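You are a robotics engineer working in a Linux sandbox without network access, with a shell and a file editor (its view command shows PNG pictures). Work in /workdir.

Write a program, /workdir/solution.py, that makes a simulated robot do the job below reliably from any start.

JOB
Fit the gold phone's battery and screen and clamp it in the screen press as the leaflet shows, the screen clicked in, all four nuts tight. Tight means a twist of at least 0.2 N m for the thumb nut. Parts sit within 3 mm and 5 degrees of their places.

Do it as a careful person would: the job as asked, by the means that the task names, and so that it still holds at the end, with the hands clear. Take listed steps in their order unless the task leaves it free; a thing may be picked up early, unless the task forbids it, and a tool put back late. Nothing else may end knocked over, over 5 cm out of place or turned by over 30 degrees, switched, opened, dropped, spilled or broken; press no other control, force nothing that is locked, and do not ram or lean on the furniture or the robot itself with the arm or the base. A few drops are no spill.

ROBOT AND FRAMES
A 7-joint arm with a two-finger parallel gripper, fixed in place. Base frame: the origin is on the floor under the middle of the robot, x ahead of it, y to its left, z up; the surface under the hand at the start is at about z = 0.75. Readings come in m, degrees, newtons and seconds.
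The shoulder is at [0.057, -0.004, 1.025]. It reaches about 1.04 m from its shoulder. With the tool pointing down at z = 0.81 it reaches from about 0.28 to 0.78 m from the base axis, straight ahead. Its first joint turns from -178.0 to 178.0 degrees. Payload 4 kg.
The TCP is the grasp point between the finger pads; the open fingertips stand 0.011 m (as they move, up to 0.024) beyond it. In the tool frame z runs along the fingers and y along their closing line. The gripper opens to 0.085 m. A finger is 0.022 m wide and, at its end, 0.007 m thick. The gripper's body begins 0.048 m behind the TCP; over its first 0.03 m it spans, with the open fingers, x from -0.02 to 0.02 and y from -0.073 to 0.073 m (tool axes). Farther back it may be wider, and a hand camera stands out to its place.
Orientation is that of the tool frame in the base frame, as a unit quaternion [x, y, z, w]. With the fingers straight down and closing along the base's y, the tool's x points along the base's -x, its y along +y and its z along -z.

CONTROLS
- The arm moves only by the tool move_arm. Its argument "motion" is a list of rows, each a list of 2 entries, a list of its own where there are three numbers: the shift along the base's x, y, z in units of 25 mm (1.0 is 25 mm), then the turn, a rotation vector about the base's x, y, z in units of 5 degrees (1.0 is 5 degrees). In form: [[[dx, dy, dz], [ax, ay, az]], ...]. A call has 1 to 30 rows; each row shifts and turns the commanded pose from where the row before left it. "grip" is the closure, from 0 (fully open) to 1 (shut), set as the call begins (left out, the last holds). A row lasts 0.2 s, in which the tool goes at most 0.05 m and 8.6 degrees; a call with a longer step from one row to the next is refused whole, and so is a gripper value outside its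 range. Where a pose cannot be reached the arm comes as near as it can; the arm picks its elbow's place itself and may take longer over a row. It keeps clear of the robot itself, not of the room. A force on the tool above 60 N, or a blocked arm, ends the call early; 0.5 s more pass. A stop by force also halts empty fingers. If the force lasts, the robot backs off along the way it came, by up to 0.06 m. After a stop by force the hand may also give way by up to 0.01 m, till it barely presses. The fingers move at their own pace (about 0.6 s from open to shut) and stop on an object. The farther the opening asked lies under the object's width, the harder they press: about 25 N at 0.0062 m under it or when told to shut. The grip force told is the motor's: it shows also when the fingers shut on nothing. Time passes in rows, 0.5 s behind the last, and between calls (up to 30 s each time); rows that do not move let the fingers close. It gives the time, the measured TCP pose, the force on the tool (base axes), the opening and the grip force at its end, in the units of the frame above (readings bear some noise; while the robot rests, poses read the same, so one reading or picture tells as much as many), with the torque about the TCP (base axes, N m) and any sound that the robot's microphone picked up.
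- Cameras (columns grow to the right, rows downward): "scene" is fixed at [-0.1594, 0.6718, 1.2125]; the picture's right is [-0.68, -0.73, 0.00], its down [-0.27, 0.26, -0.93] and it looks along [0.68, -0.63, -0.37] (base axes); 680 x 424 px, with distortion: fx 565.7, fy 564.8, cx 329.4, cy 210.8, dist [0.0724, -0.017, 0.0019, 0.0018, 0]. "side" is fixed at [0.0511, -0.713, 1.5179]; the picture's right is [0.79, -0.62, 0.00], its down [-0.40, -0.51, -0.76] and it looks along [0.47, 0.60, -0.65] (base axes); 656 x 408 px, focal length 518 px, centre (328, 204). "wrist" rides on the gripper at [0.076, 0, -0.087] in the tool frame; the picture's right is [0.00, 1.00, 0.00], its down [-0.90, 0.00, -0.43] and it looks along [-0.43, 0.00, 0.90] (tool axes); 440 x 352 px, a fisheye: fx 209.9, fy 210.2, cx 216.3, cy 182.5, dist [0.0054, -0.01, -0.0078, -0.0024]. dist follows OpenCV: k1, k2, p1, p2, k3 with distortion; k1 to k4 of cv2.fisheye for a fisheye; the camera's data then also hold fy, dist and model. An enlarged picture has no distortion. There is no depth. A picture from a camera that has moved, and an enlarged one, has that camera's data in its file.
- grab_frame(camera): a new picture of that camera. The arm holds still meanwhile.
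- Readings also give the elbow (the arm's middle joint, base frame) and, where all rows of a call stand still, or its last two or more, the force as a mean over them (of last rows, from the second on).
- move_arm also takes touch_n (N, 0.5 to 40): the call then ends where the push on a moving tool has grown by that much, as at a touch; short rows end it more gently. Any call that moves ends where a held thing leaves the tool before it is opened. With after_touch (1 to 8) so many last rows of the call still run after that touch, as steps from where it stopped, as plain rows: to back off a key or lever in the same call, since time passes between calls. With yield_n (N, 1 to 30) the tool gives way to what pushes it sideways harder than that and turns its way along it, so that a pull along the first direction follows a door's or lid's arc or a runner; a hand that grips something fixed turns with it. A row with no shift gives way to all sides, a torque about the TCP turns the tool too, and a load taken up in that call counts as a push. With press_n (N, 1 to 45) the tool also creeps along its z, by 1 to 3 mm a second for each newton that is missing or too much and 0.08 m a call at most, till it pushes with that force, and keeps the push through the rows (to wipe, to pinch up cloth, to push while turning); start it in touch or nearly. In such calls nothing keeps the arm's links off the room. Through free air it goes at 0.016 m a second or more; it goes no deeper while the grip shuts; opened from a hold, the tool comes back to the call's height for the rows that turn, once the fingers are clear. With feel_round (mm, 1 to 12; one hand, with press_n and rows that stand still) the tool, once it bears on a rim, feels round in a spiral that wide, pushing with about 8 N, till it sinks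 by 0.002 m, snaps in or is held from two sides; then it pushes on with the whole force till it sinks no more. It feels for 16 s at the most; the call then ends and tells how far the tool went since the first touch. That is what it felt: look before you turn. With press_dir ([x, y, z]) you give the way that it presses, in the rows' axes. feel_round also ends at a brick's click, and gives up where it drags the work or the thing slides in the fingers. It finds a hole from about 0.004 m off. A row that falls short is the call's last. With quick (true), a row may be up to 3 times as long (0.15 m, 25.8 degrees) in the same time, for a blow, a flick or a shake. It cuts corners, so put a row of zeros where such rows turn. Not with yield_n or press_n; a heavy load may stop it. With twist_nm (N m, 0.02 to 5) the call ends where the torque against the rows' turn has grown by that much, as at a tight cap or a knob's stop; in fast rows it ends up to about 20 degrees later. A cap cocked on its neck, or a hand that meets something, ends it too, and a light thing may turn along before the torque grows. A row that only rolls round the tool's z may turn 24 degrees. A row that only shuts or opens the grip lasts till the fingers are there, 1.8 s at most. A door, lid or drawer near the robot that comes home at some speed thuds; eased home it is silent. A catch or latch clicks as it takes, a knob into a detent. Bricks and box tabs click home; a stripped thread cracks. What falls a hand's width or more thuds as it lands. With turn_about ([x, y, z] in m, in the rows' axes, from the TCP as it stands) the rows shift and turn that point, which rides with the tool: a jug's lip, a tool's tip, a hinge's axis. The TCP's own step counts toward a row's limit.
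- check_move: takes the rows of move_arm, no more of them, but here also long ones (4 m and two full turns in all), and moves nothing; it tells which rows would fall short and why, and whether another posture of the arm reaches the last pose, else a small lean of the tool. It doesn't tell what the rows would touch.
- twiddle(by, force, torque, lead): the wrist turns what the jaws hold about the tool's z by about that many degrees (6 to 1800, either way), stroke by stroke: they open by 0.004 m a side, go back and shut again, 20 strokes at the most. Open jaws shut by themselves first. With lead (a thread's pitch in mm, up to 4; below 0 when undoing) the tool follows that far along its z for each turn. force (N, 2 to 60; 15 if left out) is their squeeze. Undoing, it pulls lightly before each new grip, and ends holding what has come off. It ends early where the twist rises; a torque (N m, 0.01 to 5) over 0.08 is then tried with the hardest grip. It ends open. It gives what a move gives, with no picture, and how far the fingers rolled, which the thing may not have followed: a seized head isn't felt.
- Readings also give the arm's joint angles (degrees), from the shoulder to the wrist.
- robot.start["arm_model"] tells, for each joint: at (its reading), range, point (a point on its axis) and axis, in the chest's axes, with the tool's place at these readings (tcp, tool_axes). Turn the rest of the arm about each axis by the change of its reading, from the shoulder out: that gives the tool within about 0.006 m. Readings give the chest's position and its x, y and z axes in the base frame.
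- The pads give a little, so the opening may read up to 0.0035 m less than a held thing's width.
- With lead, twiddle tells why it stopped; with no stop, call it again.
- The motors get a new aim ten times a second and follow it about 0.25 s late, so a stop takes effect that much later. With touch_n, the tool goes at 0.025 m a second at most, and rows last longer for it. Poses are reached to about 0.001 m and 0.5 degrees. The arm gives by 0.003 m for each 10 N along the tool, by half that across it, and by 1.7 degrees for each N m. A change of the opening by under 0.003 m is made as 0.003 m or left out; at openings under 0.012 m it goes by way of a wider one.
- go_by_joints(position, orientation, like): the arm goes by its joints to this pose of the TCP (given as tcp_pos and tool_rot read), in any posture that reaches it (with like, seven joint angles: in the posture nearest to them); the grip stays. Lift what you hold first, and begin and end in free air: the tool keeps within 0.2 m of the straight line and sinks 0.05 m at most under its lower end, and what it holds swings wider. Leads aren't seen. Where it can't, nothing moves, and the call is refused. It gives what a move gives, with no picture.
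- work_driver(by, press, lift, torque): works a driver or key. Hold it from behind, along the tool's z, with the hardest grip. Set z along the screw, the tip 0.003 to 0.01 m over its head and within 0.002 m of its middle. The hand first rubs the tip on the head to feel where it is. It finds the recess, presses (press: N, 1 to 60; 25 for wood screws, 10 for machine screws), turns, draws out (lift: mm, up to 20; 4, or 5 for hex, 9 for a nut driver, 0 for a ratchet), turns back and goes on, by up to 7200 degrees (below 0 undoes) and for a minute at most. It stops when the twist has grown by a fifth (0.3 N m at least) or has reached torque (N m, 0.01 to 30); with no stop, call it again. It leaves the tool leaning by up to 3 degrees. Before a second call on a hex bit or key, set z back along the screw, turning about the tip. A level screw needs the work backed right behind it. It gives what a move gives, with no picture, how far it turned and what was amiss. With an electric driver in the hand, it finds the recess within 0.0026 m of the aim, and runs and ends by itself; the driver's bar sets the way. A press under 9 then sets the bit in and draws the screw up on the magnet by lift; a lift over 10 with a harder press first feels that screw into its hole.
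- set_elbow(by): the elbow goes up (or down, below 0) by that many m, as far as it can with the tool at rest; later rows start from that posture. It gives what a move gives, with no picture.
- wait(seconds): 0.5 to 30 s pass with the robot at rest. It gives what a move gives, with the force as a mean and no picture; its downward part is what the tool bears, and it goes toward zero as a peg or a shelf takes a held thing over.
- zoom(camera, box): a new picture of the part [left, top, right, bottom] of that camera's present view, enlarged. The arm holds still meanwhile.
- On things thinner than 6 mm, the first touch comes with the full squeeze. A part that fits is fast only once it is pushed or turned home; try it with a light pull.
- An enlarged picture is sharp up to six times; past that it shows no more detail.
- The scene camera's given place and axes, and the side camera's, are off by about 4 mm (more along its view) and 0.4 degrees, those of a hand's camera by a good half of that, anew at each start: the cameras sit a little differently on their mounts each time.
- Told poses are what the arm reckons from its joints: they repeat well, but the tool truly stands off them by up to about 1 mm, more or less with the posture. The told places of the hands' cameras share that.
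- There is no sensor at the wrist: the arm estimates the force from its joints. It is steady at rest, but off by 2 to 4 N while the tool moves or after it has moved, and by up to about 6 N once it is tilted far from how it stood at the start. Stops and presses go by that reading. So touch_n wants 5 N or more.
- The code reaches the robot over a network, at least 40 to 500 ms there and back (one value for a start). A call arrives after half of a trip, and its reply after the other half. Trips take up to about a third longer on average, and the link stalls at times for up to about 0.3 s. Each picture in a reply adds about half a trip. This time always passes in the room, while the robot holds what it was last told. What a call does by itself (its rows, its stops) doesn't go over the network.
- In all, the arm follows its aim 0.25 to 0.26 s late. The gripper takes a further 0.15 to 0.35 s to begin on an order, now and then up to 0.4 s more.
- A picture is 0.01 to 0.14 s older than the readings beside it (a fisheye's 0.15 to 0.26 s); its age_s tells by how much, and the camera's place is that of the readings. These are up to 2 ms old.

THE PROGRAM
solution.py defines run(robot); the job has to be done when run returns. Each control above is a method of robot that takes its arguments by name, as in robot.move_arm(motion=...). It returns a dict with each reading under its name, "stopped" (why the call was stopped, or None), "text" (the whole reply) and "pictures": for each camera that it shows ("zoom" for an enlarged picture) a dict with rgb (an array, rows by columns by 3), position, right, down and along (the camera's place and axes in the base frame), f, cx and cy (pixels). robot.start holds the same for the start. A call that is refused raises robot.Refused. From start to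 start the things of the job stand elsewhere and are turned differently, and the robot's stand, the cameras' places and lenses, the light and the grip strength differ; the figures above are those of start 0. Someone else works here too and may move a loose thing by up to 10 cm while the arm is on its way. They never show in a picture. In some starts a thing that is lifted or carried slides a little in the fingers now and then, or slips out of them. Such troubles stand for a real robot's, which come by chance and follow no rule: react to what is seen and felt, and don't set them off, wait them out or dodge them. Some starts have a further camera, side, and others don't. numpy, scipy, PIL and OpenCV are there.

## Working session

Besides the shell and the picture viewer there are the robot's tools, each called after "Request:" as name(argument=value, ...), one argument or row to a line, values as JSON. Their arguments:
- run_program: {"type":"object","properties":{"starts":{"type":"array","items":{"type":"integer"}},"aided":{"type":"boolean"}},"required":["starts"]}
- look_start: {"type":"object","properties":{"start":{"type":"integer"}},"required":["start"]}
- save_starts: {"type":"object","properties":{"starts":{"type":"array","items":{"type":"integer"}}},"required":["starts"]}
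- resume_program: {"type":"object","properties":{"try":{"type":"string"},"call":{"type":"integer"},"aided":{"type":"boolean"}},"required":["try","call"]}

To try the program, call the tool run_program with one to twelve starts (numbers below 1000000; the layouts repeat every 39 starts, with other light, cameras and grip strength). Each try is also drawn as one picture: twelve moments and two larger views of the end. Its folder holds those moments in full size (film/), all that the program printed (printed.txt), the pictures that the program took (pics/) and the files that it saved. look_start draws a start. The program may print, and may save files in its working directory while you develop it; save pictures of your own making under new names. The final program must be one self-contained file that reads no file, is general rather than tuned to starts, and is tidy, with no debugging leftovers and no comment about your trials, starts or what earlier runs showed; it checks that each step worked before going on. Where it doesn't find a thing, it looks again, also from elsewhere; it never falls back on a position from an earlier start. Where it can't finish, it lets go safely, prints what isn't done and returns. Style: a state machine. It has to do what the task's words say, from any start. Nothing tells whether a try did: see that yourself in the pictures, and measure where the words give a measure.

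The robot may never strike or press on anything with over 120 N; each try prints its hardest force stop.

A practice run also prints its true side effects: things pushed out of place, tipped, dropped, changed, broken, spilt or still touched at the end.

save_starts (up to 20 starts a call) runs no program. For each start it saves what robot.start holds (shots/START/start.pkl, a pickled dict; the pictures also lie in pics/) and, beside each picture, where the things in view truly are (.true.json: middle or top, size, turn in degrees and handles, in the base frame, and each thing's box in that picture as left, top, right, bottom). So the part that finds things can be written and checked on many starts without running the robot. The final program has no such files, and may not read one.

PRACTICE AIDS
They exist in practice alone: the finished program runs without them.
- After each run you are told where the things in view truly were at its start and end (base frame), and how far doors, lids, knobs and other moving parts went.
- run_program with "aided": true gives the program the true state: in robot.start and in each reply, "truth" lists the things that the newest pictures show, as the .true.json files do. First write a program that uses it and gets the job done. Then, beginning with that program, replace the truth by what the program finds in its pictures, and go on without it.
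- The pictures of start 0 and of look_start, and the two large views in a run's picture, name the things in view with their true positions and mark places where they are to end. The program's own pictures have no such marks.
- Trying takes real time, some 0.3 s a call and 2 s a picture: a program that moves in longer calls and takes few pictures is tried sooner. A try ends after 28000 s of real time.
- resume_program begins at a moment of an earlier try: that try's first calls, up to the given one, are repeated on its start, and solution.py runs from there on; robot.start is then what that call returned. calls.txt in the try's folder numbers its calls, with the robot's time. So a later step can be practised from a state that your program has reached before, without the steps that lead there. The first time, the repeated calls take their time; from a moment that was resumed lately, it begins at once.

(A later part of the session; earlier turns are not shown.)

```bash
cd /workdir && cat src/p6_job.py
```

```text
# ---------------------------------------------------------------- the job

TIGHT = 0.3  # N m, with a margin over the 0.2 that is asked
PITCH = 1.0
NUT_DOWN = 39.5  # the height of a tight nut's foot over the press
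MOST_ATTEMPTS = 30  # grasps and troubles in one step
MOST_SETBACKS = 5  # parts that have to be fitted anew

# What to do, with what, and where on the press. The battery and the screen are placed on the phone's body.
Step = namedtuple("Step", "action kind place")
STEPS = (
    *(Step("fit", STOP, level_pose(*peg, 0, bearing(-sign) - 45) @ shift(8, 8)) for peg, sign in zip(PEGS, SIGNS)),
    Step("fit", PAD, shift()),
    Step("fit", BODY, shift(z=5)),
    Step("fit", BATTERY, shift(-8, 7.3, 3)),
    Step("seat", BATTERY, shift(-8, 7.3, 1)),
    Step("fit", SCREEN, shift(z=8)),
    Step("click in", SCREEN, shift(z=7.2)),
    Step("fit", CUSHION, shift(z=13.5)),
    Step("fit", PLATE, shift(z=19.5)),
    *(Step("fit", BAR, level_pose(x, 0, 28.5, 90)) for x in STUDS[:2, 0]),
    *(Step(action, NUT, shift(*stud, z)) for stud in STUDS for action, z in (("fit", 45.5), ("run down", 44.8))),
    Step("tighten", NUT, shift()),
)


class Job:
    """A state machine. Each state is a method that returns the next one; a Trouble leads to recovery."""

    def __init__(self, robot):
        self.arm = Arm(robot)
        self.steps = list(STEPS)
        self.bench = self.press = None
        self.thing = self.grasp = self.in_tool = None
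        self.unloaded = self.arm.force
        self.attempts = self.surveys = self.insertions = self.setbacks = 0
        self.phantoms, self.tried = [], []

    def run(self):
        state = self.find_press
        while state:
            try:
                hopeless = self.attempts >= MOST_ATTEMPTS or self.setbacks > MOST_SETBACKS
                state = self.give_up() if hopeless else state()
            except Trouble as trouble:
                print(f"Trouble: {trouble}")
                self.attempts += 1
                state = self.recover

    # Helpers

    def fitted(self, kind):
        return [thing for thing in self.bench.fitted if thing.kind is kind]

    @property
    def target(self):
        """Where the present step's part belongs. A nut is turned so that the wrist has room to screw it on."""
        _, kind, place = self.steps[0]
        pose = (self.fitted(BODY)[0].pose if kind in (BATTERY, SCREEN) else self.bench.press) @ place
        return level_pose(*pose[:3, 3], azimuth(pose[:3, 3]) + 115) if kind is NUT else pose

    def go(self, goal):
        held = self.thing if self.in_tool is not None else None
        route = plan_route(self.bench, self.arm.aim, goal, self.arm.gap, held, self.in_tool)
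        self.arm.move(*route, step=22 if held else 45)

    def withdraw(self):
        """Backs the open fingers off a part and rises over the studs."""
        clear = backed(self.arm.aim, 25)
        self.arm.move(clear, raised(clear, max(self.bench.press[2, 3] + STUD_HEIGHT + 42 - clear[2, 3], 10)), step=20)

    def measure(self, thing, first=True):
        """Finds a thing's pose from two close views, and once more if it lay half outside them."""
        self.arm.grip(OPEN)
        self.arm.raise_elbow()
        places = [thing.pose] + ([] if thing.measured else self.bench.resting(thing, thing.pose))
        corners, pictures = np.vstack([apply(pose, thing.shape.corners) for pose in places]), []
        for view in plan_views(self.bench, thing, wrist_roll(self.arm.aim), 11 * self.attempts):
            self.go(view)
            pictures.append(self.arm.zoom(corners, 12 if thing.measured else 20))
        fit, expected = find_pose(self.bench, thing, pictures), thing.middle
        if fit.support < LIKELY or fit.in_view < 0.3 or Thing(thing.kind, fit.pose).same_among(self.bench.fitted, 4):
            self.bench.loose.remove(thing)
            self.phantoms.append(thing)
            raise Trouble(f"the {thing.kind.name} is not seen where it was expected")
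        thing.pose, thing.sight = levelled(self.bench, thing, fit.pose), UP
        thing.measured = not first or fit.in_view > 0.85 or norm(thing.middle - expected) < 15
        if not thing.measured:
            self.measure(thing, False)

    def list_parts(self, kind, pictures, known):
        """Adds the likeliest parts of a kind to the loose ones. A known part stays unless it is seen elsewhere."""
        bench, found = self.bench, []
        needed = sum(step.action == "fit" and step.kind is kind for step in self.steps)
        looks = [(kind.shape, RISER_Z if kind in FLAT else TABLE_Z)] if needed else []
        if self.surveys and len(known) < needed:
            looks += [(kind.shape, bench.press[2, 3] + 20), *([(kind.back, RISER_Z)] if kind.back else [])]
        spotted = [(score * 0.7 ** len(thing.same_among(self.phantoms, 25)), thing)
                   for look in looks for score, thing in spot_things(bench, pictures, kind, *look)]
        for _, thing in sorted(spotted + [(LIKELY, thing) for thing in known], key=lambda spot: -spot[0]):
            if len(found) == needed:
                break
            if kind in FLAT and not self.surveys:
                bench.risers[kind] = thing.pose
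            if thing not in known:
                thing.pose = bench.resting(thing, thing.pose)[0]
            if not thing.same_among(found, 22) and not thing.same_among(bench.fitted, 10):
                found.append(next((old for old in thing.same_among(known, 9) if old.measured), thing))
        bench.loose += found

    def in_place(self, thing):
        off = min((inverse(self.target) @ thing.pose @ turn(z=spin) for spin in thing.kind.spins),
                  key=lambda pose: norm(turn_vector(pose)))
        straight = thing.kind is NUT or (is_level(thing.kind, off, 1.5 if thing.kind is BATTERY else 1.0)
                                         and abs(turn_vector(off)[2]) < 4)
        return straight and norm(off[:2, 3]) < 2.2 and -3.5 < off[2, 3] < 2.3

    def check_hold(self):
        if not self.arm.holds:
            raise Trouble(f"the {self.thing.kind.name} is not in the fingers")

    def step_done(self):
        self.steps.pop(0)
        self.attempts, self.thing, self.tried = 0, None, []
        return self.choose

    def accept(self):
        """Counts the present part as fitted."""
        thing = self.thing
        thing.pose = level_pose(*thing.pose[:2, 3], self.target[2, 3], bearing(thing.pose[:3, 0]))
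        self.bench.loose.remove(thing)
        self.bench.fitted.append(thing)
        return self.step_done()

    def step_back(self):
        """Takes back the step that fitted the last part."""
        self.setbacks += 1
        self.steps = list(STEPS[-len(self.steps) - 1:])
        self.thing = self.bench.fitted.pop()
        self.bench.loose.append(self.thing)

    # States that find things

    def find_press(self):
        """Finds the press roughly, by its label between the two mats, and takes the bench top as grey."""
        arm, aside = self.arm, (0, -30, 30, -60, 60)[self.attempts % 5]
        arm.grip(OPEN)
        arm.unwind(turned_about(tool_pose((450, 0, 1060), 0, lean_toward(0, 22)), SHOULDER, UP * aside))
        wide = arm.look()
        area = Map([wide], level_pose(0, 0, TABLE_Z + PRESS_HEIGHT, aside), (200, 1000, -600, 600), step=3.0)
        fits = []
        for score, pose, _ in area.spot(PRESS, range(0, 360, 6), 0.05, 4):
            picture = arm.zoom(apply(pose, PRESS.corners), 20)
            guesses = [turned_about(pose, apply(pose, (88, 0, 0)), UP * yaw) for yaw in span(8, 4)]
            fit = best_fit(PRESS, guesses, [picture], (10, 10, 0.05, 0.02, 0.02, 10))
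            fits.append((fit.support + score, fit.pose))
        if not fits:
            raise Trouble("the press is not in sight")
        self.press = max(fits, key=lambda fit: fit[0])[1]
        self.press = level_pose(*self.press[:2, 3], TABLE_Z + PRESS_HEIGHT, bearing(self.press[:3, 0]))
        bench_top = wide.colours(apply(self.press, grid(span(90, 3), span(45, 3) + 120, -PRESS_HEIGHT)))
        arm.gain = arm.gain * 128 / np.median(bench_top, axis=(0, 1))
        return self.calibrate

    def calibrate(self):
        """Measures the press exactly, and with it how the hand camera sits on its mount."""
        arm, centre = self.arm, self.press[:3, 3]
        outward, pictures = azimuth(centre), []
        for roll, direction, lean, offset in ((100, 0, 0, 40), (90, 0, 25, 0), (0, 90, 25, 0),
                                              (-90, 90, 25, 0), (-100, 0, 0, 40), (-90, -90, 25, 80)):
            arm.move(camera_at(centre + UP * 230, outward + roll, lean_toward(outward + direction, lean)) @ shift(offset))
            pictures.append(arm.zoom(apply(self.press, SCREWS), 18))
        mount, press, agreeing = calibrate(pictures, self.press)
        if agreeing < 12:
            arm.gain = np.ones(3, np.float32)
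            raise Trouble("the press's screws were not found")
        arm.mount, self.bench = mount, Bench(press)
        return self.survey

    def survey(self):
        """Looks over the whole bench, each time from other places, for the parts that are still needed."""
        bench, pictures = self.bench, []
        self.arm.grip(OPEN)
        aside = turn(z=137 * self.surveys)[:3, 0] * min(self.surveys, 1) * 35
        for x, y in ((0, -10), (-270, -80), (-270, 200), (0, 200), (270, 200), (270, -80)):
            self.go(plan_overlook(apply(bench.press, aside + (x, y, 0)), 270))
            pictures.append(self.arm.look())
        known, bench.loose = bench.loose, []
        for kind in KINDS:
            self.list_parts(kind, pictures, [thing for thing in known if thing.kind is kind])
        self.surveys += 1
        return self.choose

    def choose(self):
        """Takes up the leaflet's next step."""
        if not self.steps:
            return self.finish
        action, kind, _ = self.steps[0]
        if action != "fit":
            return {"seat": self.seat, "click in": self.click_in,
                    "run down": self.run_down, "tighten": self.tighten}[action]
        things = [thing for thing in self.bench.loose if thing.kind is kind]
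        if not things:
            raise Trouble(f"no {kind.name} is in sight")
        things.sort(key=lambda thing: norm(thing.middle - self.target[:3, 3]))
        self.thing = things[self.attempts // 3 % len(things)]
        return self.locate

    def locate(self):
        """First measures what may be in the way: a corner stop close by, or what seems to lie on the press."""
        for other in [other for other in self.bench.loose if other is not self.thing and not other.measured]:
            on_press = within(slab(*PRESS.size[:2]), apply(inverse(self.bench.press), [other.middle]))[0]
            if on_press or (other.kind is STOP and self.thing.distance_to(other) < 20):
                self.measure(other)
        return self.inspect

    def inspect(self):
        """Sees how the part lies. Once it lies in its place, the step is done."""
        self.measure(self.thing)
        return self.accept() if self.in_place(self.thing) else self.plan

    # States that move a part

    def plan(self):
        """Chooses the grasp. A part that cannot be had where it lies is first pushed away from there."""
        self.attempts += 1
        thing = self.thing
        failures = sum(norm((tool[:3, 3] - thing.middle)[:2]) < thing.shape.radius + 25 for tool in self.tried)
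        self.grasp = plan_grasp(self.bench, thing, thing.pose, self.target, wrist_roll(self.arm.aim), self.tried)
        return self.pick if self.grasp and failures % 5 < 4 else self.push

    def push(self):
        arm, thing = self.arm, self.thing
        start, end, way = plan_push(self.bench, thing, wrist_roll(arm.aim), self.tried)
        self.tried.append(start)
        arm.grip(0)
        self.go(raised(start, LIFT))
        if arm.feel(raised(start, 5), 7, 5):
            raise Trouble(f"the fingers met something on their way to the {thing.kind.name}")
        if arm.feel(start, 6, 1.5):
            arm.move(raised(arm.aim, 2))
        arm.feel(shift(*(end - start)[:3, 3]) @ arm.aim, 8, 4)
        thing.pose, thing.sight, thing.measured = shift(*way * 0.9) @ thing.pose, UP, False
        self.withdraw()
        return self.inspect

    def pick(self):
        arm, thing, grasp = self.arm, self.thing, self.grasp
        arm.grip(grasp.opening)
        self.tried.append(grasp.tool)
        self.go(backed(grasp.tool))
        fit = fit_edges(thing.shape, thing.pose, [arm.zoom(thing.corners)], (2, 2, 0.3, 0.5, 0.5, 3),
                        blockers=self.bench.blockers(thing))
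        if fit.in_view > 0.2 and (fit.support < POSSIBLE or norm(fit.pose[:3, 3] - thing.pose[:3, 3]) > 3):
            raise Trouble(f"the {thing.kind.name} no longer lies where it was measured")
        growth = tip_length(grasp.width) - tip_length(grasp.opening)
        if arm.feel(grasp.tool, 8, 5) or (grasp.scrapes and arm.feel(raised(grasp.tool, -growth - 8), 5, 1)):
            short = (arm.tool - grasp.tool)[2, 3] + growth
            if short > 3 + growth / 2:
                raise Trouble(f"the fingers met something on their way to the {thing.kind.name}")
            arm.move(raised(grasp.tool, short + 3), raised(grasp.tool, short + (-0.4 if grasp.scrapes else TIP_GAP)))
        arm.settle()
        miss = inverse(arm.tool) @ grasp.tool
        arm.grip(grasp.width - thing.kind.squeeze)
        self.in_tool = shift(miss[0, 3], 0, miss[2, 3]) @ inverse(grasp.tool) @ grasp.pose
        self.check_hold()
        if thing.kind in FLAT and np.abs(arm.gap - np.r_[thing.shape.size, grasp.width]).min() > 2:
            self.in_tool = None
            raise Trouble(f"the fingers have shut on more than the {thing.kind.name}")
        self.insertions = 0
        arm.move(raised(arm.aim, LIFT), step=15)
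        self.check_hold()
        return self.carry if grasp.final and abs(arm.gap - grasp.width) < 4 else self.park

    def park(self):
        """Puts the held part down where it can be taken well."""
        arm, thing = self.arm, self.thing
        seen = find_in_hand(thing, self.in_tool, arm.zoom(apply(arm.tool @ self.in_tool, thing.shape.corners)))
        self.in_tool = self.in_tool if seen is None else seen
        opening = min(arm.gap + 12, OPEN)
        tool = plan_parking(self.bench, thing, self.in_tool, opening, arm.aim, self.target)
        self.go(raised(tool, LIFT))
        if not arm.feel(raised(tool, 10), 7, 5):
            arm.feel(raised(tool, -12), 6, 1.5)
        self.check_hold()
        thing.pose, thing.sight, thing.measured, self.in_tool = settled(thing, tool @ self.in_tool), UP, False, None
        arm.grip(opening)
        self.withdraw()
        return self.inspect

    def carry(self):
        """Brings the part over its place and sees how it sits in the fingers."""
        arm, thing = self.arm, self.thing
        height = self.bench.press[2, 3] + (30 if thing.kind is STOP else STUD_HEIGHT + 14) - self.target[2, 3]
        self.go(raised(self.target @ inverse(self.in_tool), height))
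        self.check_hold()
        seen = find_in_hand(thing, self.in_tool, arm.zoom(apply(arm.tool @ self.in_tool, thing.shape.corners)))
        if seen is None or slant_of(self.target @ inverse(seen)) > thing.kind.lean + 12:
            raise Trouble(f"the {thing.kind.name} sits badly in the fingers")
        self.in_tool = seen
        return self.insert

    def insert(self):
        """Lowers a flat part as far as the fingers allow, any other till it bears. If caught, it feels its way in."""
        arm, kind = self.arm, self.thing.kind
        seat = self.target @ inverse(self.in_tool)
        arm.align(raised(seat, self.bench.press[2, 3] + kind.entry + 5 - self.target[2, 3]))
        self.unloaded = arm.force
        drop = 12 if kind is BAR else 0  # a bar that is on its studs slides down them by itself
        if kind in FLAT:
            seat = raised(seat, max(0.7, rise_needed(self.bench, seat, arm.gap, self.bench.obstacles(self.thing))))
        arm.feel(seat if kind in FLAT else raised(seat, -6), 6, 1.5)
        caught = arm.holds and arm.tool[2, 3] - seat[2, 3] > (4 if kind in FLAT else 1.8 + drop)
        if caught and kind not in (BATTERY, SCREEN) and (kind not in FLAT or self.insertions):
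            arm.press(12 if kind in FLAT else 18, feel_round=3, press_dir=[0, 0, -1])
            arm.load(2, self.unloaded)
        if not arm.holds:
            return self.release
        if arm.tool[2, 3] - seat[2, 3] > 4 + drop:
            return self.try_again
        return self.start_thread if kind is NUT else self.release

    def try_again(self):
        self.insertions += 1
        self.arm.move(raised(self.arm.aim, 25), step=10)
        if self.insertions > 3:
            raise Trouble(f"the {self.thing.kind.name} does not go into its place")
        return self.carry

    def start_thread(self):
        """Gives a nut its first turn, and tries with a light pull whether the thread has caught."""
        arm = self.arm
        arm.load(5, self.unloaded)
        arm.screw((arm.tool @ self.in_tool)[:3, 3], 240, PITCH)
        arm.load(0, self.unloaded)
        if not arm.feel(raised(arm.aim, 8), 6, 0.7):
            return self.try_again
        arm.load(0, self.unloaded)
        self.release()
        return self.accept()

    def release(self):
        self.thing.pose, self.thing.sight, self.thing.measured, self.in_tool = self.target, UP, True, None
        self.arm.grip(self.arm.gap + 6)
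        self.withdraw()
        return self.inspect

    # States that work on fitted parts

    def touch_top(self):
        """Sets the fingertips on the middle of the newest part. Gives how far it stands over its final place."""
        arm = self.arm
        touch = tool_pose(apply(self.target, (0, 0, self.steps[0].kind.shape.height + tip_length(24))),
                          bearing(-self.bench.press[:3, 1]))
        arm.grip(24)
        self.go(raised(touch, 50))
        arm.move(raised(touch, 7), step=15)
        arm.settle()
        self.unloaded = arm.force
        arm.feel(raised(touch, -7), 6, 1.0)
        return arm.tool[2, 3] - touch[2, 3]

    def refit(self):
        self.step_back()
        self.measure(self.thing)
        return self.plan

    def seat(self):
        """Feels whether the battery lies down in its bay."""
        seated = self.touch_top() < 1.6
        self.withdraw()
        return self.step_done() if seated else self.refit

    def click_in(self):
        """Presses the middle of the screen, harder and harder, till it is heard to snap home."""
        arm = self.arm
        self.touch_top()
        for force in range(8, 30, 4):
            if "heard: snap" not in arm.heard:
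                arm.load(force, self.unloaded)
        arm.load(1, self.unloaded)
        self.withdraw()
        return self.step_done() if "heard: snap" in arm.heard else self.refit

    def turn_nut(self, nut, degrees):
        """Turns a nut on its stud, clockwise if above zero. Tells whether it has become tight."""
        arm = self.arm
        tool = tool_pose(nut.pose[:3, 3] + UP * (5 + tip_length(26)), azimuth(nut.middle) + 70)
        arm.grip(38)
        arm.raise_elbow()
        self.go(raised(tool, 35))
        arm.align(raised(tool, 18), 0.4)
        if arm.feel(tool, 8, 4):
            raise Trouble("the fingers met something on their way to a nut")
        calls = int(np.ceil(abs(degrees) / 900))
        for _ in range(calls):
            stopped = arm.call("twiddle", by=degrees / calls, lead=PITCH * np.sign(degrees), torque=TIGHT, force=20)
            if stopped or arm.holds:
                break
        arm.take_aim_from_tool()
        nut.pose = raised(nut.pose, max((arm.tool - tool)[2, 3], self.bench.press[2, 3] + NUT_DOWN - nut.pose[2, 3]))
        return "torque asked for" in (stopped or "")

    def run_down(self):
        """Spins the newest nut down to the bar, and feels on its top whether it has gone that far."""
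        arm, nut = self.arm, self.fitted(NUT)[-1]
        self.turn_nut(nut, 1800)
        above = raised(arm.aim, 22)
        arm.move(above, step=20)
        arm.grip(14)
        arm.feel(raised(above, -20), 6, 1.5)
        height = arm.tool[2, 3] - tip_length(14) - nut.shape.height - self.bench.press[2, 3]
        self.withdraw()
        if abs(height - NUT_DOWN) < 3.5:
            return self.step_done()
        nut.pose = self.target
        return self.take_off

    def take_off(self):
        """Undoes a nut that has not gone down its stud, to fit it anew."""
        arm = self.arm
        self.step_back()
        self.turn_nut(self.thing, -2700)
        arm.grip(0)
        self.in_tool = inverse(tool_pose(UP * (5 + tip_length(26)), 0))
        if arm.feel(raised(arm.aim, 20), 6, 1.5) and arm.holds:
            self.release()
            return self.accept()
        self.check_hold()
        return self.park

    def tighten(self):
        """Tightens the nuts crosswise, a little at a time, till all four hold in two rounds running."""
        nuts = [self.fitted(NUT)[index] for index in (0, 3, 1, 2)]
        tight_in_a_row = 0
        for nut in nuts * 8:
            tight_in_a_row = tight_in_a_row + 1 if self.turn_nut(nut, 280) else 0
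            self.withdraw()
            if tight_in_a_row == 7:
                return self.step_done()
        raise Trouble("the nuts do not become tight")

    # States that end the job or save it

    def recover(self):
        """Gets the hand free and empty, and looks at the bench anew."""
        arm = self.arm
        arm.settle()
        arm.take_aim_from_tool()
        if self.bench is None:
            return self.find_press
        if self.in_tool is not None and arm.holds:
            arm.move(raised(arm.aim, 10))
            return self.park
        thing, lost = self.thing, self.in_tool is not None
        if lost:
            thing.sight = UP
            thing.pose = self.bench.resting(thing, arm.tool @ self.in_tool)[0]
        if thing:
            thing.measured = False
        self.thing, self.in_tool = thing if lost else None, None
        arm.grip(arm.gap + 6)
        self.withdraw()
        return self.inspect if lost else self.survey

    def finish(self):
        self.arm.move(tool_pose(SHOULDER + (380, 0, 0), 0))
        print("The phone is assembled and clamped, and all four nuts are tight.")

    def give_up(self):
        """Sets down what is held, clears the bench and tells what is left."""
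        arm = self.arm
        try:
            arm.take_aim_from_tool()
            if arm.holds:
                arm.feel(raised(arm.aim, TABLE_Z + 20 - arm.aim[2, 3]), 6, 3)
                arm.grip(arm.gap + 8)
            arm.move(raised(backed(arm.aim, 25), 20), raised(backed(arm.aim, 25), 100), step=20)
        except Trouble as trouble:
            print(f"Trouble: {trouble}")
        print("Not done: " + ", ".join(f"{step.action} {step.kind.name}" for step in self.steps))


def run(robot):
    Job(robot).run()
```

```bash
cd /workdir && cat src/p5_plan.py
```

```text
# ---------------------------------------------------------------- planning

TRAVEL_FLOOR = MAT_Z + 36.0
FREE_SPACE = 25.0
STANDOFF = 42.0


class Thing:
    """A part, loose on the bench or fitted. Till it is measured, it may lie anywhere on a line of sight."""

    def __init__(self, kind, pose, sight=UP):
        self.kind, self.shape, self.pose, self.sight = kind, kind.shape, pose, sight
        self.measured = False

    @property
    def middle(self):
        return apply(self.pose, self.shape.middle)

    @property
    def corners(self):
        return apply(self.pose, self.shape.corners)

    @property
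    def solids(self):
        return [planes @ inverse(self.pose) for planes in self.shape.solids]

    def distance_to(self, other):
        return clearance(self.pose, box_of(self.shape), apply(other.pose, other.shape.surface))

    def same_among(self, things, within):
        return [other for other in things if other.kind is self.kind and norm((other.middle - self.middle)[:2]) < within]


class Bench:
    """Where the press and the parts are believed to be."""

    def __init__(self, press):
        self.press = press
        self.fixed = apply(press, fixed_points())
        self.loose, self.fitted = [], []
        self.risers = {}  # for each flat kind, the top of the block on which it is laid out

    def others(self, thing):
        return [other for other in self.loose + self.fitted if other is not thing]

    def obstacles(self, without=None):
        risers = [apply(top, grid(*(span(half - 9, 4) for half in kind.shape.size[:2] / 2)).reshape(-1, 3))
                  for kind, top in self.risers.items()]
        return np.vstack([self.fixed, *risers, *(apply(t.pose, t.shape.surface) for t in self.others(without))])

    def blockers(self, thing):
        """The solids that may stand between a camera and a thing."""
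        studs = [prism(circle(3.2, x, y, 8), 0, STUD_HEIGHT) for x, y in STUDS]
        foot = thing.corners[:, 2].min()
        near = [other for other in self.others(thing)
                if norm(other.middle - thing.middle) < 150 and other.corners[:, 2].max() > foot + 8]
        return ([planes @ inverse(self.press) for planes in (LEAFLET, *studs)]
                + [planes for other in near for planes in other.solids])

    def floors(self, points):
        """The height of the bench top or the mat under each point."""
        x, y, _ = apply(inverse(self.press), points).T[..., None]
        on_mat = (x > MATS[:, 0]) & (x < MATS[:, 1]) & (y > MATS[:, 2]) & (y < MATS[:, 3])
        return np.where(on_mat.any(-1), MAT_Z, TABLE_Z)

    def resting(self, thing, pose):
        """A pose moved along a thing's line of sight onto the bench or onto what stands there, the highest first."""
        points = self.obstacles(thing)
        poses = []
        for height in range(0, 70, 3):
            corners = apply(pose, thing.shape.corners)
            foot = self.floors(corners).max() + height
            pose = shift(*thing.sight * (foot - corners[:, 2].min()) / thing.sight[2]) @ pose
            bearing_points = points[np.abs(points[:, 2] - foot) <= 2, :2]
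            away = cKDTree(apply(pose, thing.shape.surface * 0.8)[:, :2]).query(bearing_points, distance_upper_bound=3)
            if not poses or ((away[0] < 3).any() and pose[2, 3] > poses[0][2, 3] + 7):
                poses.insert(0, pose)
        return poses


def box_of(shape):
    return np.c_[shape.corners.min(0), shape.corners.max(0)].reshape(1, 6)


def lowest(pose, boxes):
    """The height of the lowest corner of some boxes."""
    return float((boxes.reshape(-1, 3, 2) * pose[2, :3, None]).min(2).sum(1).min() + pose[2, 3])


def points_near(points, centre, radius):
    return points[np.linalg.norm(points - centre, axis=1) < radius]


def clearance(pose, boxes, points):
    """The distance from some boxes to the nearest of some points, up to FREE_SPACE."""
    local = apply(inverse(pose), points)
    low, high = boxes[:, 0::2], boxes[:, 1::2]
    near = local[((local > low.min(0) - FREE_SPACE) & (local < high.max(0) + FREE_SPACE)).all(1), None]
    outside = np.maximum(np.maximum(low - near, near - high), 0)
    return float(np.linalg.norm(outside, axis=-1).min(initial=FREE_SPACE))


def backed(tool, distance=STANDOFF):
    return tool @ shift(z=-distance)


def plan_route(bench, start, goal, gap, held=None, in_tool=None):
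    """Corner poses of a way on which the hand, and what it holds, keeps off everything."""
    points, hand = bench.obstacles(held), hand_boxes(gap)

    def room(tool):
        bodies = [(tool, hand)] + ([(tool @ in_tool, box_of(held.shape))] if held else [])
        return min(min(clearance(pose, boxes, points), lowest(pose, boxes) - TRAVEL_FLOOR + FREE_SPACE)
                   for pose, boxes in bodies)

    def ways():
        yield [goal]
        for detour, rise in itertools.product((0, 80, 160, 260), (0, 25, 50, 80, 120)):
            level = max(start[2, 3], goal[2, 3]) + rise
            first, last = (raised(pose, level - pose[2, 3]) for pose in (start, goal))
            aside = shift(*bench.press[:3, 1] * detour)
            if detour:
                yield [aside @ first, aside @ last, goal]
            yield [first, *([aside @ first, aside @ last] if detour else []), last, goal]

    ends = [(pose, room(pose) - 1.5) for pose in (start, goal)]

    def passable(tool):
        away = [norm(tool[:2, 3] - pose[:2, 3]) + norm(turn_vector(tool @ inverse(pose))) for pose, _ in ends]
        needed = min(12.0, *(there + distance / 5 for (_, there), distance in zip(ends, away)))
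        return room(tool) >= needed and stretch_left(tool) > -15

    for way in ways():
        if all(passable(tool) for a, b in zip([start] + way, way) for tool in poses_between(a, b, 12, 8)):
            return way
    raise Trouble("there is no free way for the hand")


def camera_at(eye, heading, lean=(0, 0, 0)):
    """The tool pose that brings the hand camera to a point."""
    return tool_pose(eye, heading, lean) @ shift(*-CAMERA_IN_TOOL[:3, 3])


def plan_views(bench, thing, roll_now, offset=0.0):
    """Two tool poses from which the hand camera sees a thing closely, from well apart."""
    target, outward = thing.middle, azimuth(thing.middle)
    points, blockers = bench.obstacles(), bench.blockers(thing)
    outline = apply(thing.pose, ring(slab(*thing.shape.size[:2] + 6), thing.shape.height))
    outline = np.vstack([outline, (outline + np.roll(outline, 1, 0)) / 2, target + UP * thing.shape.height / 2])
    options = []
    for around, far, roll, lean in itertools.product(range(0, 360, 30), (0, 35, 70), span(120, 30), (0, 15, 30, -15)):
        sight = (turn(z=outward + around + offset) @ turn(y=23))[:3, 2]
        tool = camera_at(target + sight * (140 + 0.6 * thing.shape.radius + far), outward + roll,
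                         lean_toward(outward, lean))
        off_axis = angle_between((tool @ CAMERA_IN_TOOL)[:3, 2], -sight)
        if off_axis < 42 - thing.shape.radius / 10 and reachable(tool):
            cost = far + abs(lean) + abs(roll - roll_now) / 8 + off_axis * thing.shape.radius / 40
            options.append((cost, sight, tool))
    chosen = []
    for _ in range(2):
        best = (np.inf, None, None)
        for cost, sight, tool in sorted(options, key=lambda option: option[0]):
            if cost >= best[0]:
                break
            if all(angle_between(sight, other) > 35 for _, other, _ in chosen):
                cost += 300 * hidden(outline, apply(tool, CAMERA_IN_TOOL[:3, 3]),
                                     blockers + hand_solids(tool, OPEN), 0.0).mean()
                if cost < best[0] and clearance(tool, hand_boxes(OPEN), points) > 14:
                    best = (cost, sight, tool)
        if best[1] is None:
            raise Trouble("a part cannot be seen closely")
        chosen.append(best)
    return [tool for _, _, tool in chosen]


def plan_overlook(point, height):
    """A tool pose from which the hand camera looks down on a point, or from as near as the arm reaches."""
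    outward = azimuth(point)
    for back, lean in itertools.product(sorted(range(-180, 400, 30), key=abs), (25, 15, 5, -5, 35)):
        tool = camera_at(point + UP * height - turn(z=outward)[:3, 0] * back, outward, lean_toward(outward, lean))
        if reachable(tool):
            return tool
    raise Trouble("the bench cannot be overlooked")


# How awkward a grasp is, the part's pose, the tool's pose on it, the width held and the opening on the way
# there, whether the part can be fitted as held, and whether the fingertips have to slide on what bears it.
Grasp = namedtuple("Grasp", "cost pose tool width opening final scrapes")
STEEPEST = 56.0
LIFT = 40.0
TIP_GAP = 0.8  # between the fingertips and what lies under them


def slant_of(tool):
    return angle_between(tool[:3, 2], -UP)


def finger_room(tool, gap, points):
    """The hand's distance from the points that do not lie beyond its fingertips."""
    return clearance(tool, hand_boxes(gap), points[(points - tool[:3, 3]) @ tool[:3, 2] < tip_length(gap) + 0.3])


def rise_needed(bench, tool, gap, points):
    """How far the hand must rise for its fingertips to clear what lies just ahead of them."""
    tip = tip_length(gap)
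    x, y, z = apply(inverse(tool), points).T
    ahead = (np.abs(x) < 13) & (np.abs(np.abs(y) - gap / 2 - 5) < 6) & (z > tip - 6)
    floor = bench.floors(apply(tool, ring(slab(28, gap + 26), tip))).max()
    return TIP_GAP + ((z[ahead] - tip) / tool[2, 2]).max(initial=floor - lowest(tool, hand_boxes(gap)[:4]))


def bite_of(tool, gap, surface):
    """How far the fingertips pass over both sides of a part. Nothing, if it is wider there than the gap."""
    x, y, z = apply(inverse(tool), surface).T
    depth = tip_length(gap) - z
    between = (np.abs(x) < 10) & (depth > 0) & (depth < 38)
    if np.abs(y[between]).max(initial=0) > gap / 2 + 2.5:
        return 0.0
    return min(depth[between & (side * y > gap / 2 - 2)].max(initial=0) for side in (-1, 1))


def handiest_rest(kind, in_tool):
    """The index of the first way of lying into which the hand can turn a part that it holds."""
    slants = [slant_of(rest @ inverse(in_tool)) for rest in kind.rests]
    return next((index for index, slant in enumerate(slants) if slant <= STEEPEST + 4), len(slants))


def hand_settings(kind, thing_pose, fitting):
    """Ways to set the hand on a part, whatever is round it, as grasps.

    The jaws close square to the part or level with the bench. On a bar they may also be askew,
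    as it swings into line when they shut."""
    for pinch, spin, lean in itertools.product(kind.pinches, kind.spins, span(174, 6)):
        pose = thing_pose @ turn(z=spin)
        axes = pose @ pinch.axes @ shift(z=-11 * abs(np.sin(np.radians(lean))) * (abs(lean) <= kind.lean))
        for twist in span(52, 13) if kind is BAR else (0,):
            square = axes @ turn(z=twist) @ turn(y=lean)
            if square[2, 2] > -0.3:
                continue
            to_level = np.degrees(np.arctan(-square[2, 1] / square[2, 2]))
            for skew in span(12, 6) if kind is BAR else (0, to_level) if 0.3 < abs(to_level) < 28 else (0,):
                sine, cosine = np.abs(np.sin(np.radians([skew, twist]))), np.cos(np.radians([skew, twist]))
                width = pinch.width * cosine[0] + min(kind.shape.height, 10) * sine[0]
                tool = square @ turn(x=skew) @ shift(z=pinch.depth + pinch.width / 2 * sine[0] - tip_length(width))
                final = fitting and pinch.cost < 10 and twist == 0 and abs(skew) < 3 and abs(lean) <= kind.lean
                cost = pinch.cost + abs(lean) + 2 * abs(twist) + 4 * abs(skew) + (0 if final else 50)
                yield Grasp(cost, turned_about(pose, axes[:3, 3], axes[:3, 2] * twist), tool, width,
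                            (width + 22 * sine[1]) / cosine[1], bool(final), False)


def plan_grasp(bench, thing, pose, target, roll_now, tried=()):
    """The best way to take a thing that lies in a pose and is to go to a target, or None.

    Tool poses that have been tried more than once are shunned."""
    kind, points = thing.kind, bench.obstacles(thing)
    here, there = points_near(points, pose[:3, 3], 380), points[points[:, 2] > target[2, 3] + 8]
    fitting = kind is not NUT or tilt_of(pose) < 1
    best = None
    for grasp in sorted(hand_settings(kind, pose, fitting), key=lambda setting: setting.cost):
        cost, _, tool, width, across, final, _ = grasp
        if best and cost >= best.cost:
            break
        if slant_of(tool) > STEEPEST or not reachable(tool):
            continue
        rise = max(0.0, rise_needed(bench, tool, width, here))
        along_pads = UP - tool[2, 1] * tool[:3, 1]
        tool = shift(*along_pads * rise / along_pads[2]) @ tool
        surface, palm = apply(grasp.pose, thing.shape.surface), hand_boxes(width)[4:]
        bite = bite_of(tool, width, surface)
        if (bite < min(0.25 * thing.shape.height, 4) or lowest(tool, palm) < MAT_Z + 8
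                or not all(reachable(way) for way in (tool, backed(tool), raised(tool, LIFT)))
                or clearance(tool, palm, surface) < 3):
            continue
        repeats = sum(norm(old[:3, 3] - tool[:3, 3]) < 3 and abs(old[:3, 1] @ tool[:3, 1]) > 0.9 for old in tried)
        rest = handiest_rest(kind, inverse(tool) @ grasp.pose)
        cost += (slant_of(tool) / 4 + abs(wrist_roll(tool) - roll_now) / 15 + 2 * rise + 30 / bite
                 + (rest and 50 + 12 * rest + 130 * (rest >= len(kind.rests) - 1)) + 60 * max(0, repeats - 1))
        if best and cost >= best.cost:
            continue
        if final:
            seat = target @ inverse(grasp.pose) @ tool
            room = finger_room(seat, width, there) if reachable(seat, -8) else 0
            final = room > 2
            cost += abs(wrist_roll(seat)) / 15 + 3 * max(0, 11 - room, 15 - stretch_left(seat)) if final else 50
        for slack, penalty in ((14, 0), (7, 20)):
            opening = min(across + slack, OPEN)
            room = min(finger_room(tool, width, here) + 1.5,
                       *(finger_room(backed(tool, back), opening, here) for back in (0, 20, STANDOFF)))
            total = cost + penalty + 4 * max(0, 6 - room) ** 2
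            if room > 0.5 and (best is None or total < best.cost):
                best = Grasp(total, grasp.pose, tool, width, opening, final, rise > 0 and bite < 2.6)
    return best


def parking_poses(bench, thing, rest, points, now):
    """Poses in which a thing lies on its riser or on open, even ground, with a cost, the cheapest first."""
    if thing.kind in bench.risers and abs(rest[2, 2]) > 0.999:
        yield 0.0, bench.risers[thing.kind] @ turned_about(np.eye(4), thing.shape.middle, turn_vector(rest))
    spots = apply(bench.press, grid(span(340, 15), np.arange(-105, 200, 15), -PRESS_HEIGHT)).reshape(-1, 3)
    free = cKDTree(points[:, :2]).query(spots[:, :2])[0] - thing.shape.size[1] / 2
    costs = (np.linalg.norm(spots - now[:3, 3], axis=1) + np.linalg.norm(spots - bench.press[:3, 3], axis=1)) / 12
    costs += np.maximum(np.abs(np.linalg.norm((spots - SHOULDER)[:, :2], axis=1) - 480) - 130, 0)
    costs += 40 + 2 * np.maximum(35 - free, 0)
    for index in [index for index in np.argsort(costs) if free[index] > 4]:
        for yaw in range(0, 360, 30):
            pose = level_pose(*spots[index], bearing(bench.press[:3, 0]) + yaw) @ rest @ shift(*-thing.shape.middle)
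            rim = apply(pose, thing.shape.corners + 10 * unit(thing.shape.corners - thing.shape.middle))
            floors = bench.floors(rim)
            if not np.ptp(floors) and apply(inverse(bench.press), rim)[:, 1].max() < BENCH[3] - 30:
                yield costs[index], raised(pose, floors[0] - apply(pose, thing.shape.corners)[:, 2].min())


def settled(thing, pose):
    """The pose in which a thing comes to lie when it is let go. A slab that leans on one edge falls flat."""
    if thing.kind in (STOP, NUT) or tilt_of(pose) > 80:
        return pose
    corners = apply(pose, thing.shape.corners)
    return turned_about(pose, corners[corners[:, 2].argmin()], swing(pose[:3, 2], UP))


def plan_parking(bench, thing, in_tool, opening, now, target):
    """A tool pose that sets a held thing down ready for the next grasp, upright if the hand can lean that far."""
    points = bench.obstacles(thing)
    rest = (*thing.kind.rests, placed(now @ in_tool, np.zeros(3)))[handiest_rest(thing.kind, in_tool)]
    options = {}
    for cost, pose in itertools.islice(parking_poses(bench, thing, rest, points, now), 1200):
        tool = pose @ inverse(in_tool)
        group = round(bearing(pose[:3, :3] @ rest[0, :3])), *apply(pose, thing.shape.middle)[:2] // 120
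        if cost < options.get(group, [np.inf])[0] and all(map(reachable, (tool, backed(tool), raised(tool, LIFT)))):
            higher = points[points[:, 2] > apply(pose, thing.shape.corners)[:, 2].min() + 0.5]
            room = min(2 * finger_room(raised(tool, 3), opening, higher),
                       *(clearance(way, box_of(thing.shape), higher) for way in (pose, settled(thing, pose))))
            cost += (FREE_SPACE - room) ** 2 / 2 + abs(wrist_roll(tool) - wrist_roll(now)) / 10
            if room > 4 and cost < options.get(group, [np.inf])[0]:
                options[group] = (cost, tool)
    best = (np.inf, None)
    for cost, tool in sorted(options.values(), key=lambda option: option[0])[:40]:
        if cost + 25 < best[0]:
            again = plan_grasp(bench, thing, settled(thing, tool @ in_tool), target, wrist_roll(tool))
            best = min(best, (cost + (again.cost if again else 1000), tool), key=lambda option: option[0])
    if best[1] is None:
        raise Trouble("there is no room to put a part down")
    return best[1]


def ways_out(bench, thing, points):
    """Level shifts that would bring a thing into the open, the most promising first."""
    surface = apply(thing.pose, thing.shape.surface)
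    foot = surface[:, 2].min()
    walls = cKDTree(points[points[:, 2] > foot + 1.5])

    def cost(way):
        rooms = [walls.query(surface + way * share)[0] for share in (0.25, 0.5, 0.75, 1)]
        x, y, _ = apply(inverse(bench.press), thing.middle + way)
        return (200 * np.mean(np.less(rooms, 2)) + 10 * (bench.floors(surface + way).max() > foot + 1.5)
                - min(rooms[-1].min(), 20) + max(0, y - 170, abs(x) - 340) + norm(way) / 20)

    return sorted((turn(z=bearing(bench.press[:3, 0]) + direction)[:3, 0] * length
                   for direction in range(0, 360, 15) for length in (20, 40, 60)), key=cost)


def plan_push(bench, thing, roll_now, tried=()):
    """Two tool poses and a shift: the shut fingers behind a thing, and having pushed it that way."""
    points, surface = points_near(bench.obstacles(thing), thing.middle, 400), apply(thing.pose, thing.shape.surface)
    for way in ways_out(bench, thing, points):
        along, aside, height = apply(inverse(level_pose(*thing.middle[:2], 0, bearing(way))), surface).T
        rear = along[np.abs(aside) < 12].min()
        face = height[(np.abs(aside) < 12) & (along < rear + 8)]
        tips = np.r_[(thing.middle + unit(way) * (rear - 17))[:2], face.min() + TIP_GAP]
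        tools = [backed(tool_pose(tips, bearing(way) + side, lean_toward(bearing(way) + direction, lean)),
                        tip_length(0))
                 for side in range(0, 360, 90) for direction, lean in ((0, 0), (0, 20), (90, 20), (-90, 20))]
        for tool in sorted(tools, key=lambda tool: slant_of(tool) + abs(wrist_roll(tool) - roll_now) / 15):
            sweep = [shift(*(way + unit(way) * 6) * share) @ tool for share in np.linspace(0, 1, 7)]
            rise = max(0.0, *(rise_needed(bench, pose, 0, points) for pose in sweep))
            sweep = [raised(pose, rise) for pose in (raised(tool, LIFT), raised(tool, 20), *sweep)]
            if (tips[2] + rise < face.max() - 0.8 and all(norm((old - sweep[2])[:3, 3]) > 8 for old in tried)
                    and all(reachable(pose) and finger_room(pose, 0, points) > 1.5 for pose in sweep)
                    and all(clearance(pose, hand_boxes(0), surface) > 1 for pose in sweep[:3])):
                return sweep[2], sweep[-1], way
    raise Trouble(f"the {thing.kind.name} cannot be reached where it lies")


# ---------------------------------------------------------------- knowing the parts

SURE, LIKELY, POSSIBLE = 0.75, 0.54, 0.43  # shares of a shape's edges that agree with the pictures


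def spot_things(bench, pictures, kind, shape, foot):
    """Where things of a kind seem to lie at a height, as (score, thing). A match on another part counts for less."""
    blockers = [planes @ inverse(bench.press) for planes in (LEAFLET, prism(LABEL, -1, 1))]
    blockers += [planes for thing in bench.fitted if thing.kind is kind for planes in thing.solids]
    plane = raised(bench.press, foot + min(shape.height, 14) - bench.press[2, 3])
    yaws = (0,) if kind in (STOP, NUT) else range(0, 360, 6) if len(shape.patches) > 2 else range(-90, 90, 6)
    spotted = []
    for score, pose, sight in Map(pictures, plane, BENCH + (-60, 60, -20, 60), blockers).spot(shape, yaws, 0.04, 16):
        thing = Thing(kind, raised(pose, foot - pose[2, 3]), sight)
        x, y, _ = apply(inverse(bench.press), thing.middle)
        if not (BENCH[0] < x < BENCH[1] and BENCH[2] < y < BENCH[3]):
            continue
        if kind is not STOP:
            nearest = sorted(pictures, key=lambda picture: norm(picture.eye - thing.middle))[:2]
            fits = [fit_edges(shape, thing.pose, [picture], (9, 9, 4, 1, 1, 9), (8, 5, 3, 1.5)) for picture in nearest]
            score = score ** 0.5 * max(fit.support * min(1, 1.4 * fit.in_view) for fit in fits)
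        core = cKDTree(apply(pose, shape.surface * 0.85)[:, :2])
        taken = any(core.query(apply(other.pose, other.shape.surface * 0.7)[:, :2])[0].min() < 2 for other in bench.loose)
        spotted.append((score * (0.5 if taken else 1), thing))
    return spotted


def find_pose(bench, thing, pictures):
    """Fits a thing to close pictures, trying the ways in which it may lie near where it is believed to be."""
    kind, shape, blockers = thing.kind, thing.shape, bench.blockers(thing)

    def lying(middle, yaws, rests):
        return [level_pose(*middle, yaw) @ rest @ shift(*-shape.middle) for yaw in yaws for rest in rests]

    def flipped(pose, axis=(1, 0, 0)):
        return pose @ shift(z=shape.height) @ turn(*unit(axis) * 180)

    def search(guesses, side=shape, spread=(10, 10, 6, 8, 8, 20)):
        return best_fit(side, guesses, pictures, spread, blockers)

    def search_small():
        middle, yaws = coloured_middle(shape, thing.middle, pictures), np.arange(0, 360, 30 if kind is STOP else 45)
        fits = [search([thing.pose])]
        for rest in kind.rests:
            if kind is NUT or max(map(merit, fits)) < SURE:
                fits.append(search(lying(middle, yaws, [rest])))
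        # A nut's collar hardly shows against its head, so that poses with the collar up get an allowance.
        fit = max(fits, key=lambda fit: merit(fit) + 0.1 * (kind is NUT and tilt_of(fit.pose) > 120))
        over = flipped(fit.pose, (1, 1, 0))
        if kind is STOP and socket_evidence(over, pictures) > socket_evidence(fit.pose, pictures):
            return search([over])
        return fit

    def search_slab(side):
        guess = thing.pose if tilt_of(thing.pose) < 100 else flipped(thing.pose)
        fit = search([guess, *bench.resting(thing, guess)], side)
        if merit(fit) < SURE:
            fit = search([fit.pose, *likely_poses(side, thing.middle, pictures)], side)
        middle, yaws = apply(fit.pose, shape.middle), [bearing(fit.pose[:3, 0])]
        level, *tumbled = lying(middle, yaws, kind.rests)
        fit = search([fit.pose, level, *(tumbled if kind is BAR else [])], side)
        flat = search([raised(level, z) for z in (-3, 0, 3)], side, (3, 3, 3, 0.01, 0.01, 3))
        return flat if merit(flat) > merit(fit) - 0.05 else fit

    upright = search_small() if kind in (STOP, NUT) else search_slab(shape)
    if kind.back and merit(upright) < SURE:
        back = search_slab(kind.back)
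        if merit(back) > SURE:
            return back._replace(pose=flipped(back.pose))
    return upright


def is_level(kind, pose, share=1.0):
    """Whether a pose is level within a share of what the pictures can tell."""
    return pose[2, 2] > 0 and (np.abs(np.degrees(pose[2, :2])) < np.multiply(kind.blur, share)).all()


def levelled(bench, thing, pose):
    """Takes the noise out of the pose of a thing that lies flat."""
    if not is_level(thing.kind, pose):
        return pose
    x, y, z = apply(pose, thing.shape.middle) - thing.shape.middle
    level = min((TABLE_Z, MAT_Z, RISER_Z, bench.press[2, 3]), key=lambda height: abs(height + 0.5 - z))
    return level_pose(x, y, level if abs(level + 0.5 - z) < 1.6 else z - 0.3, bearing(pose[:3, 0]))


def find_in_hand(thing, in_tool, picture):
    """The pose of a held thing in the tool, which may have slid between the pads. None if it is not seen."""
    shape, expected = thing.shape, picture.tool @ in_tool
    closing = np.abs(in_tool[1, :3])
    guesses = [picture.tool @ shift(z=slide) @ in_tool for slide in (0, 5)]
    fit = best_fit(shape, guesses, [picture], np.r_[4 - 3.9 * closing, 0.2 + 4 * closing], anchor=expected)
    change = inverse(expected) @ fit.pose
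    if change[2, 3] > -max(1.5, thing.kind.blur[0] / 3) and is_level(thing.kind, change, 0.6):
        fit = fit_edges(shape, expected, [picture], (*(4 - 3.9 * closing[:2]), 0.02, 0.02, 0.02, 0.2))
    return inverse(picture.tool) @ fit.pose if fit.support > POSSIBLE else None
```

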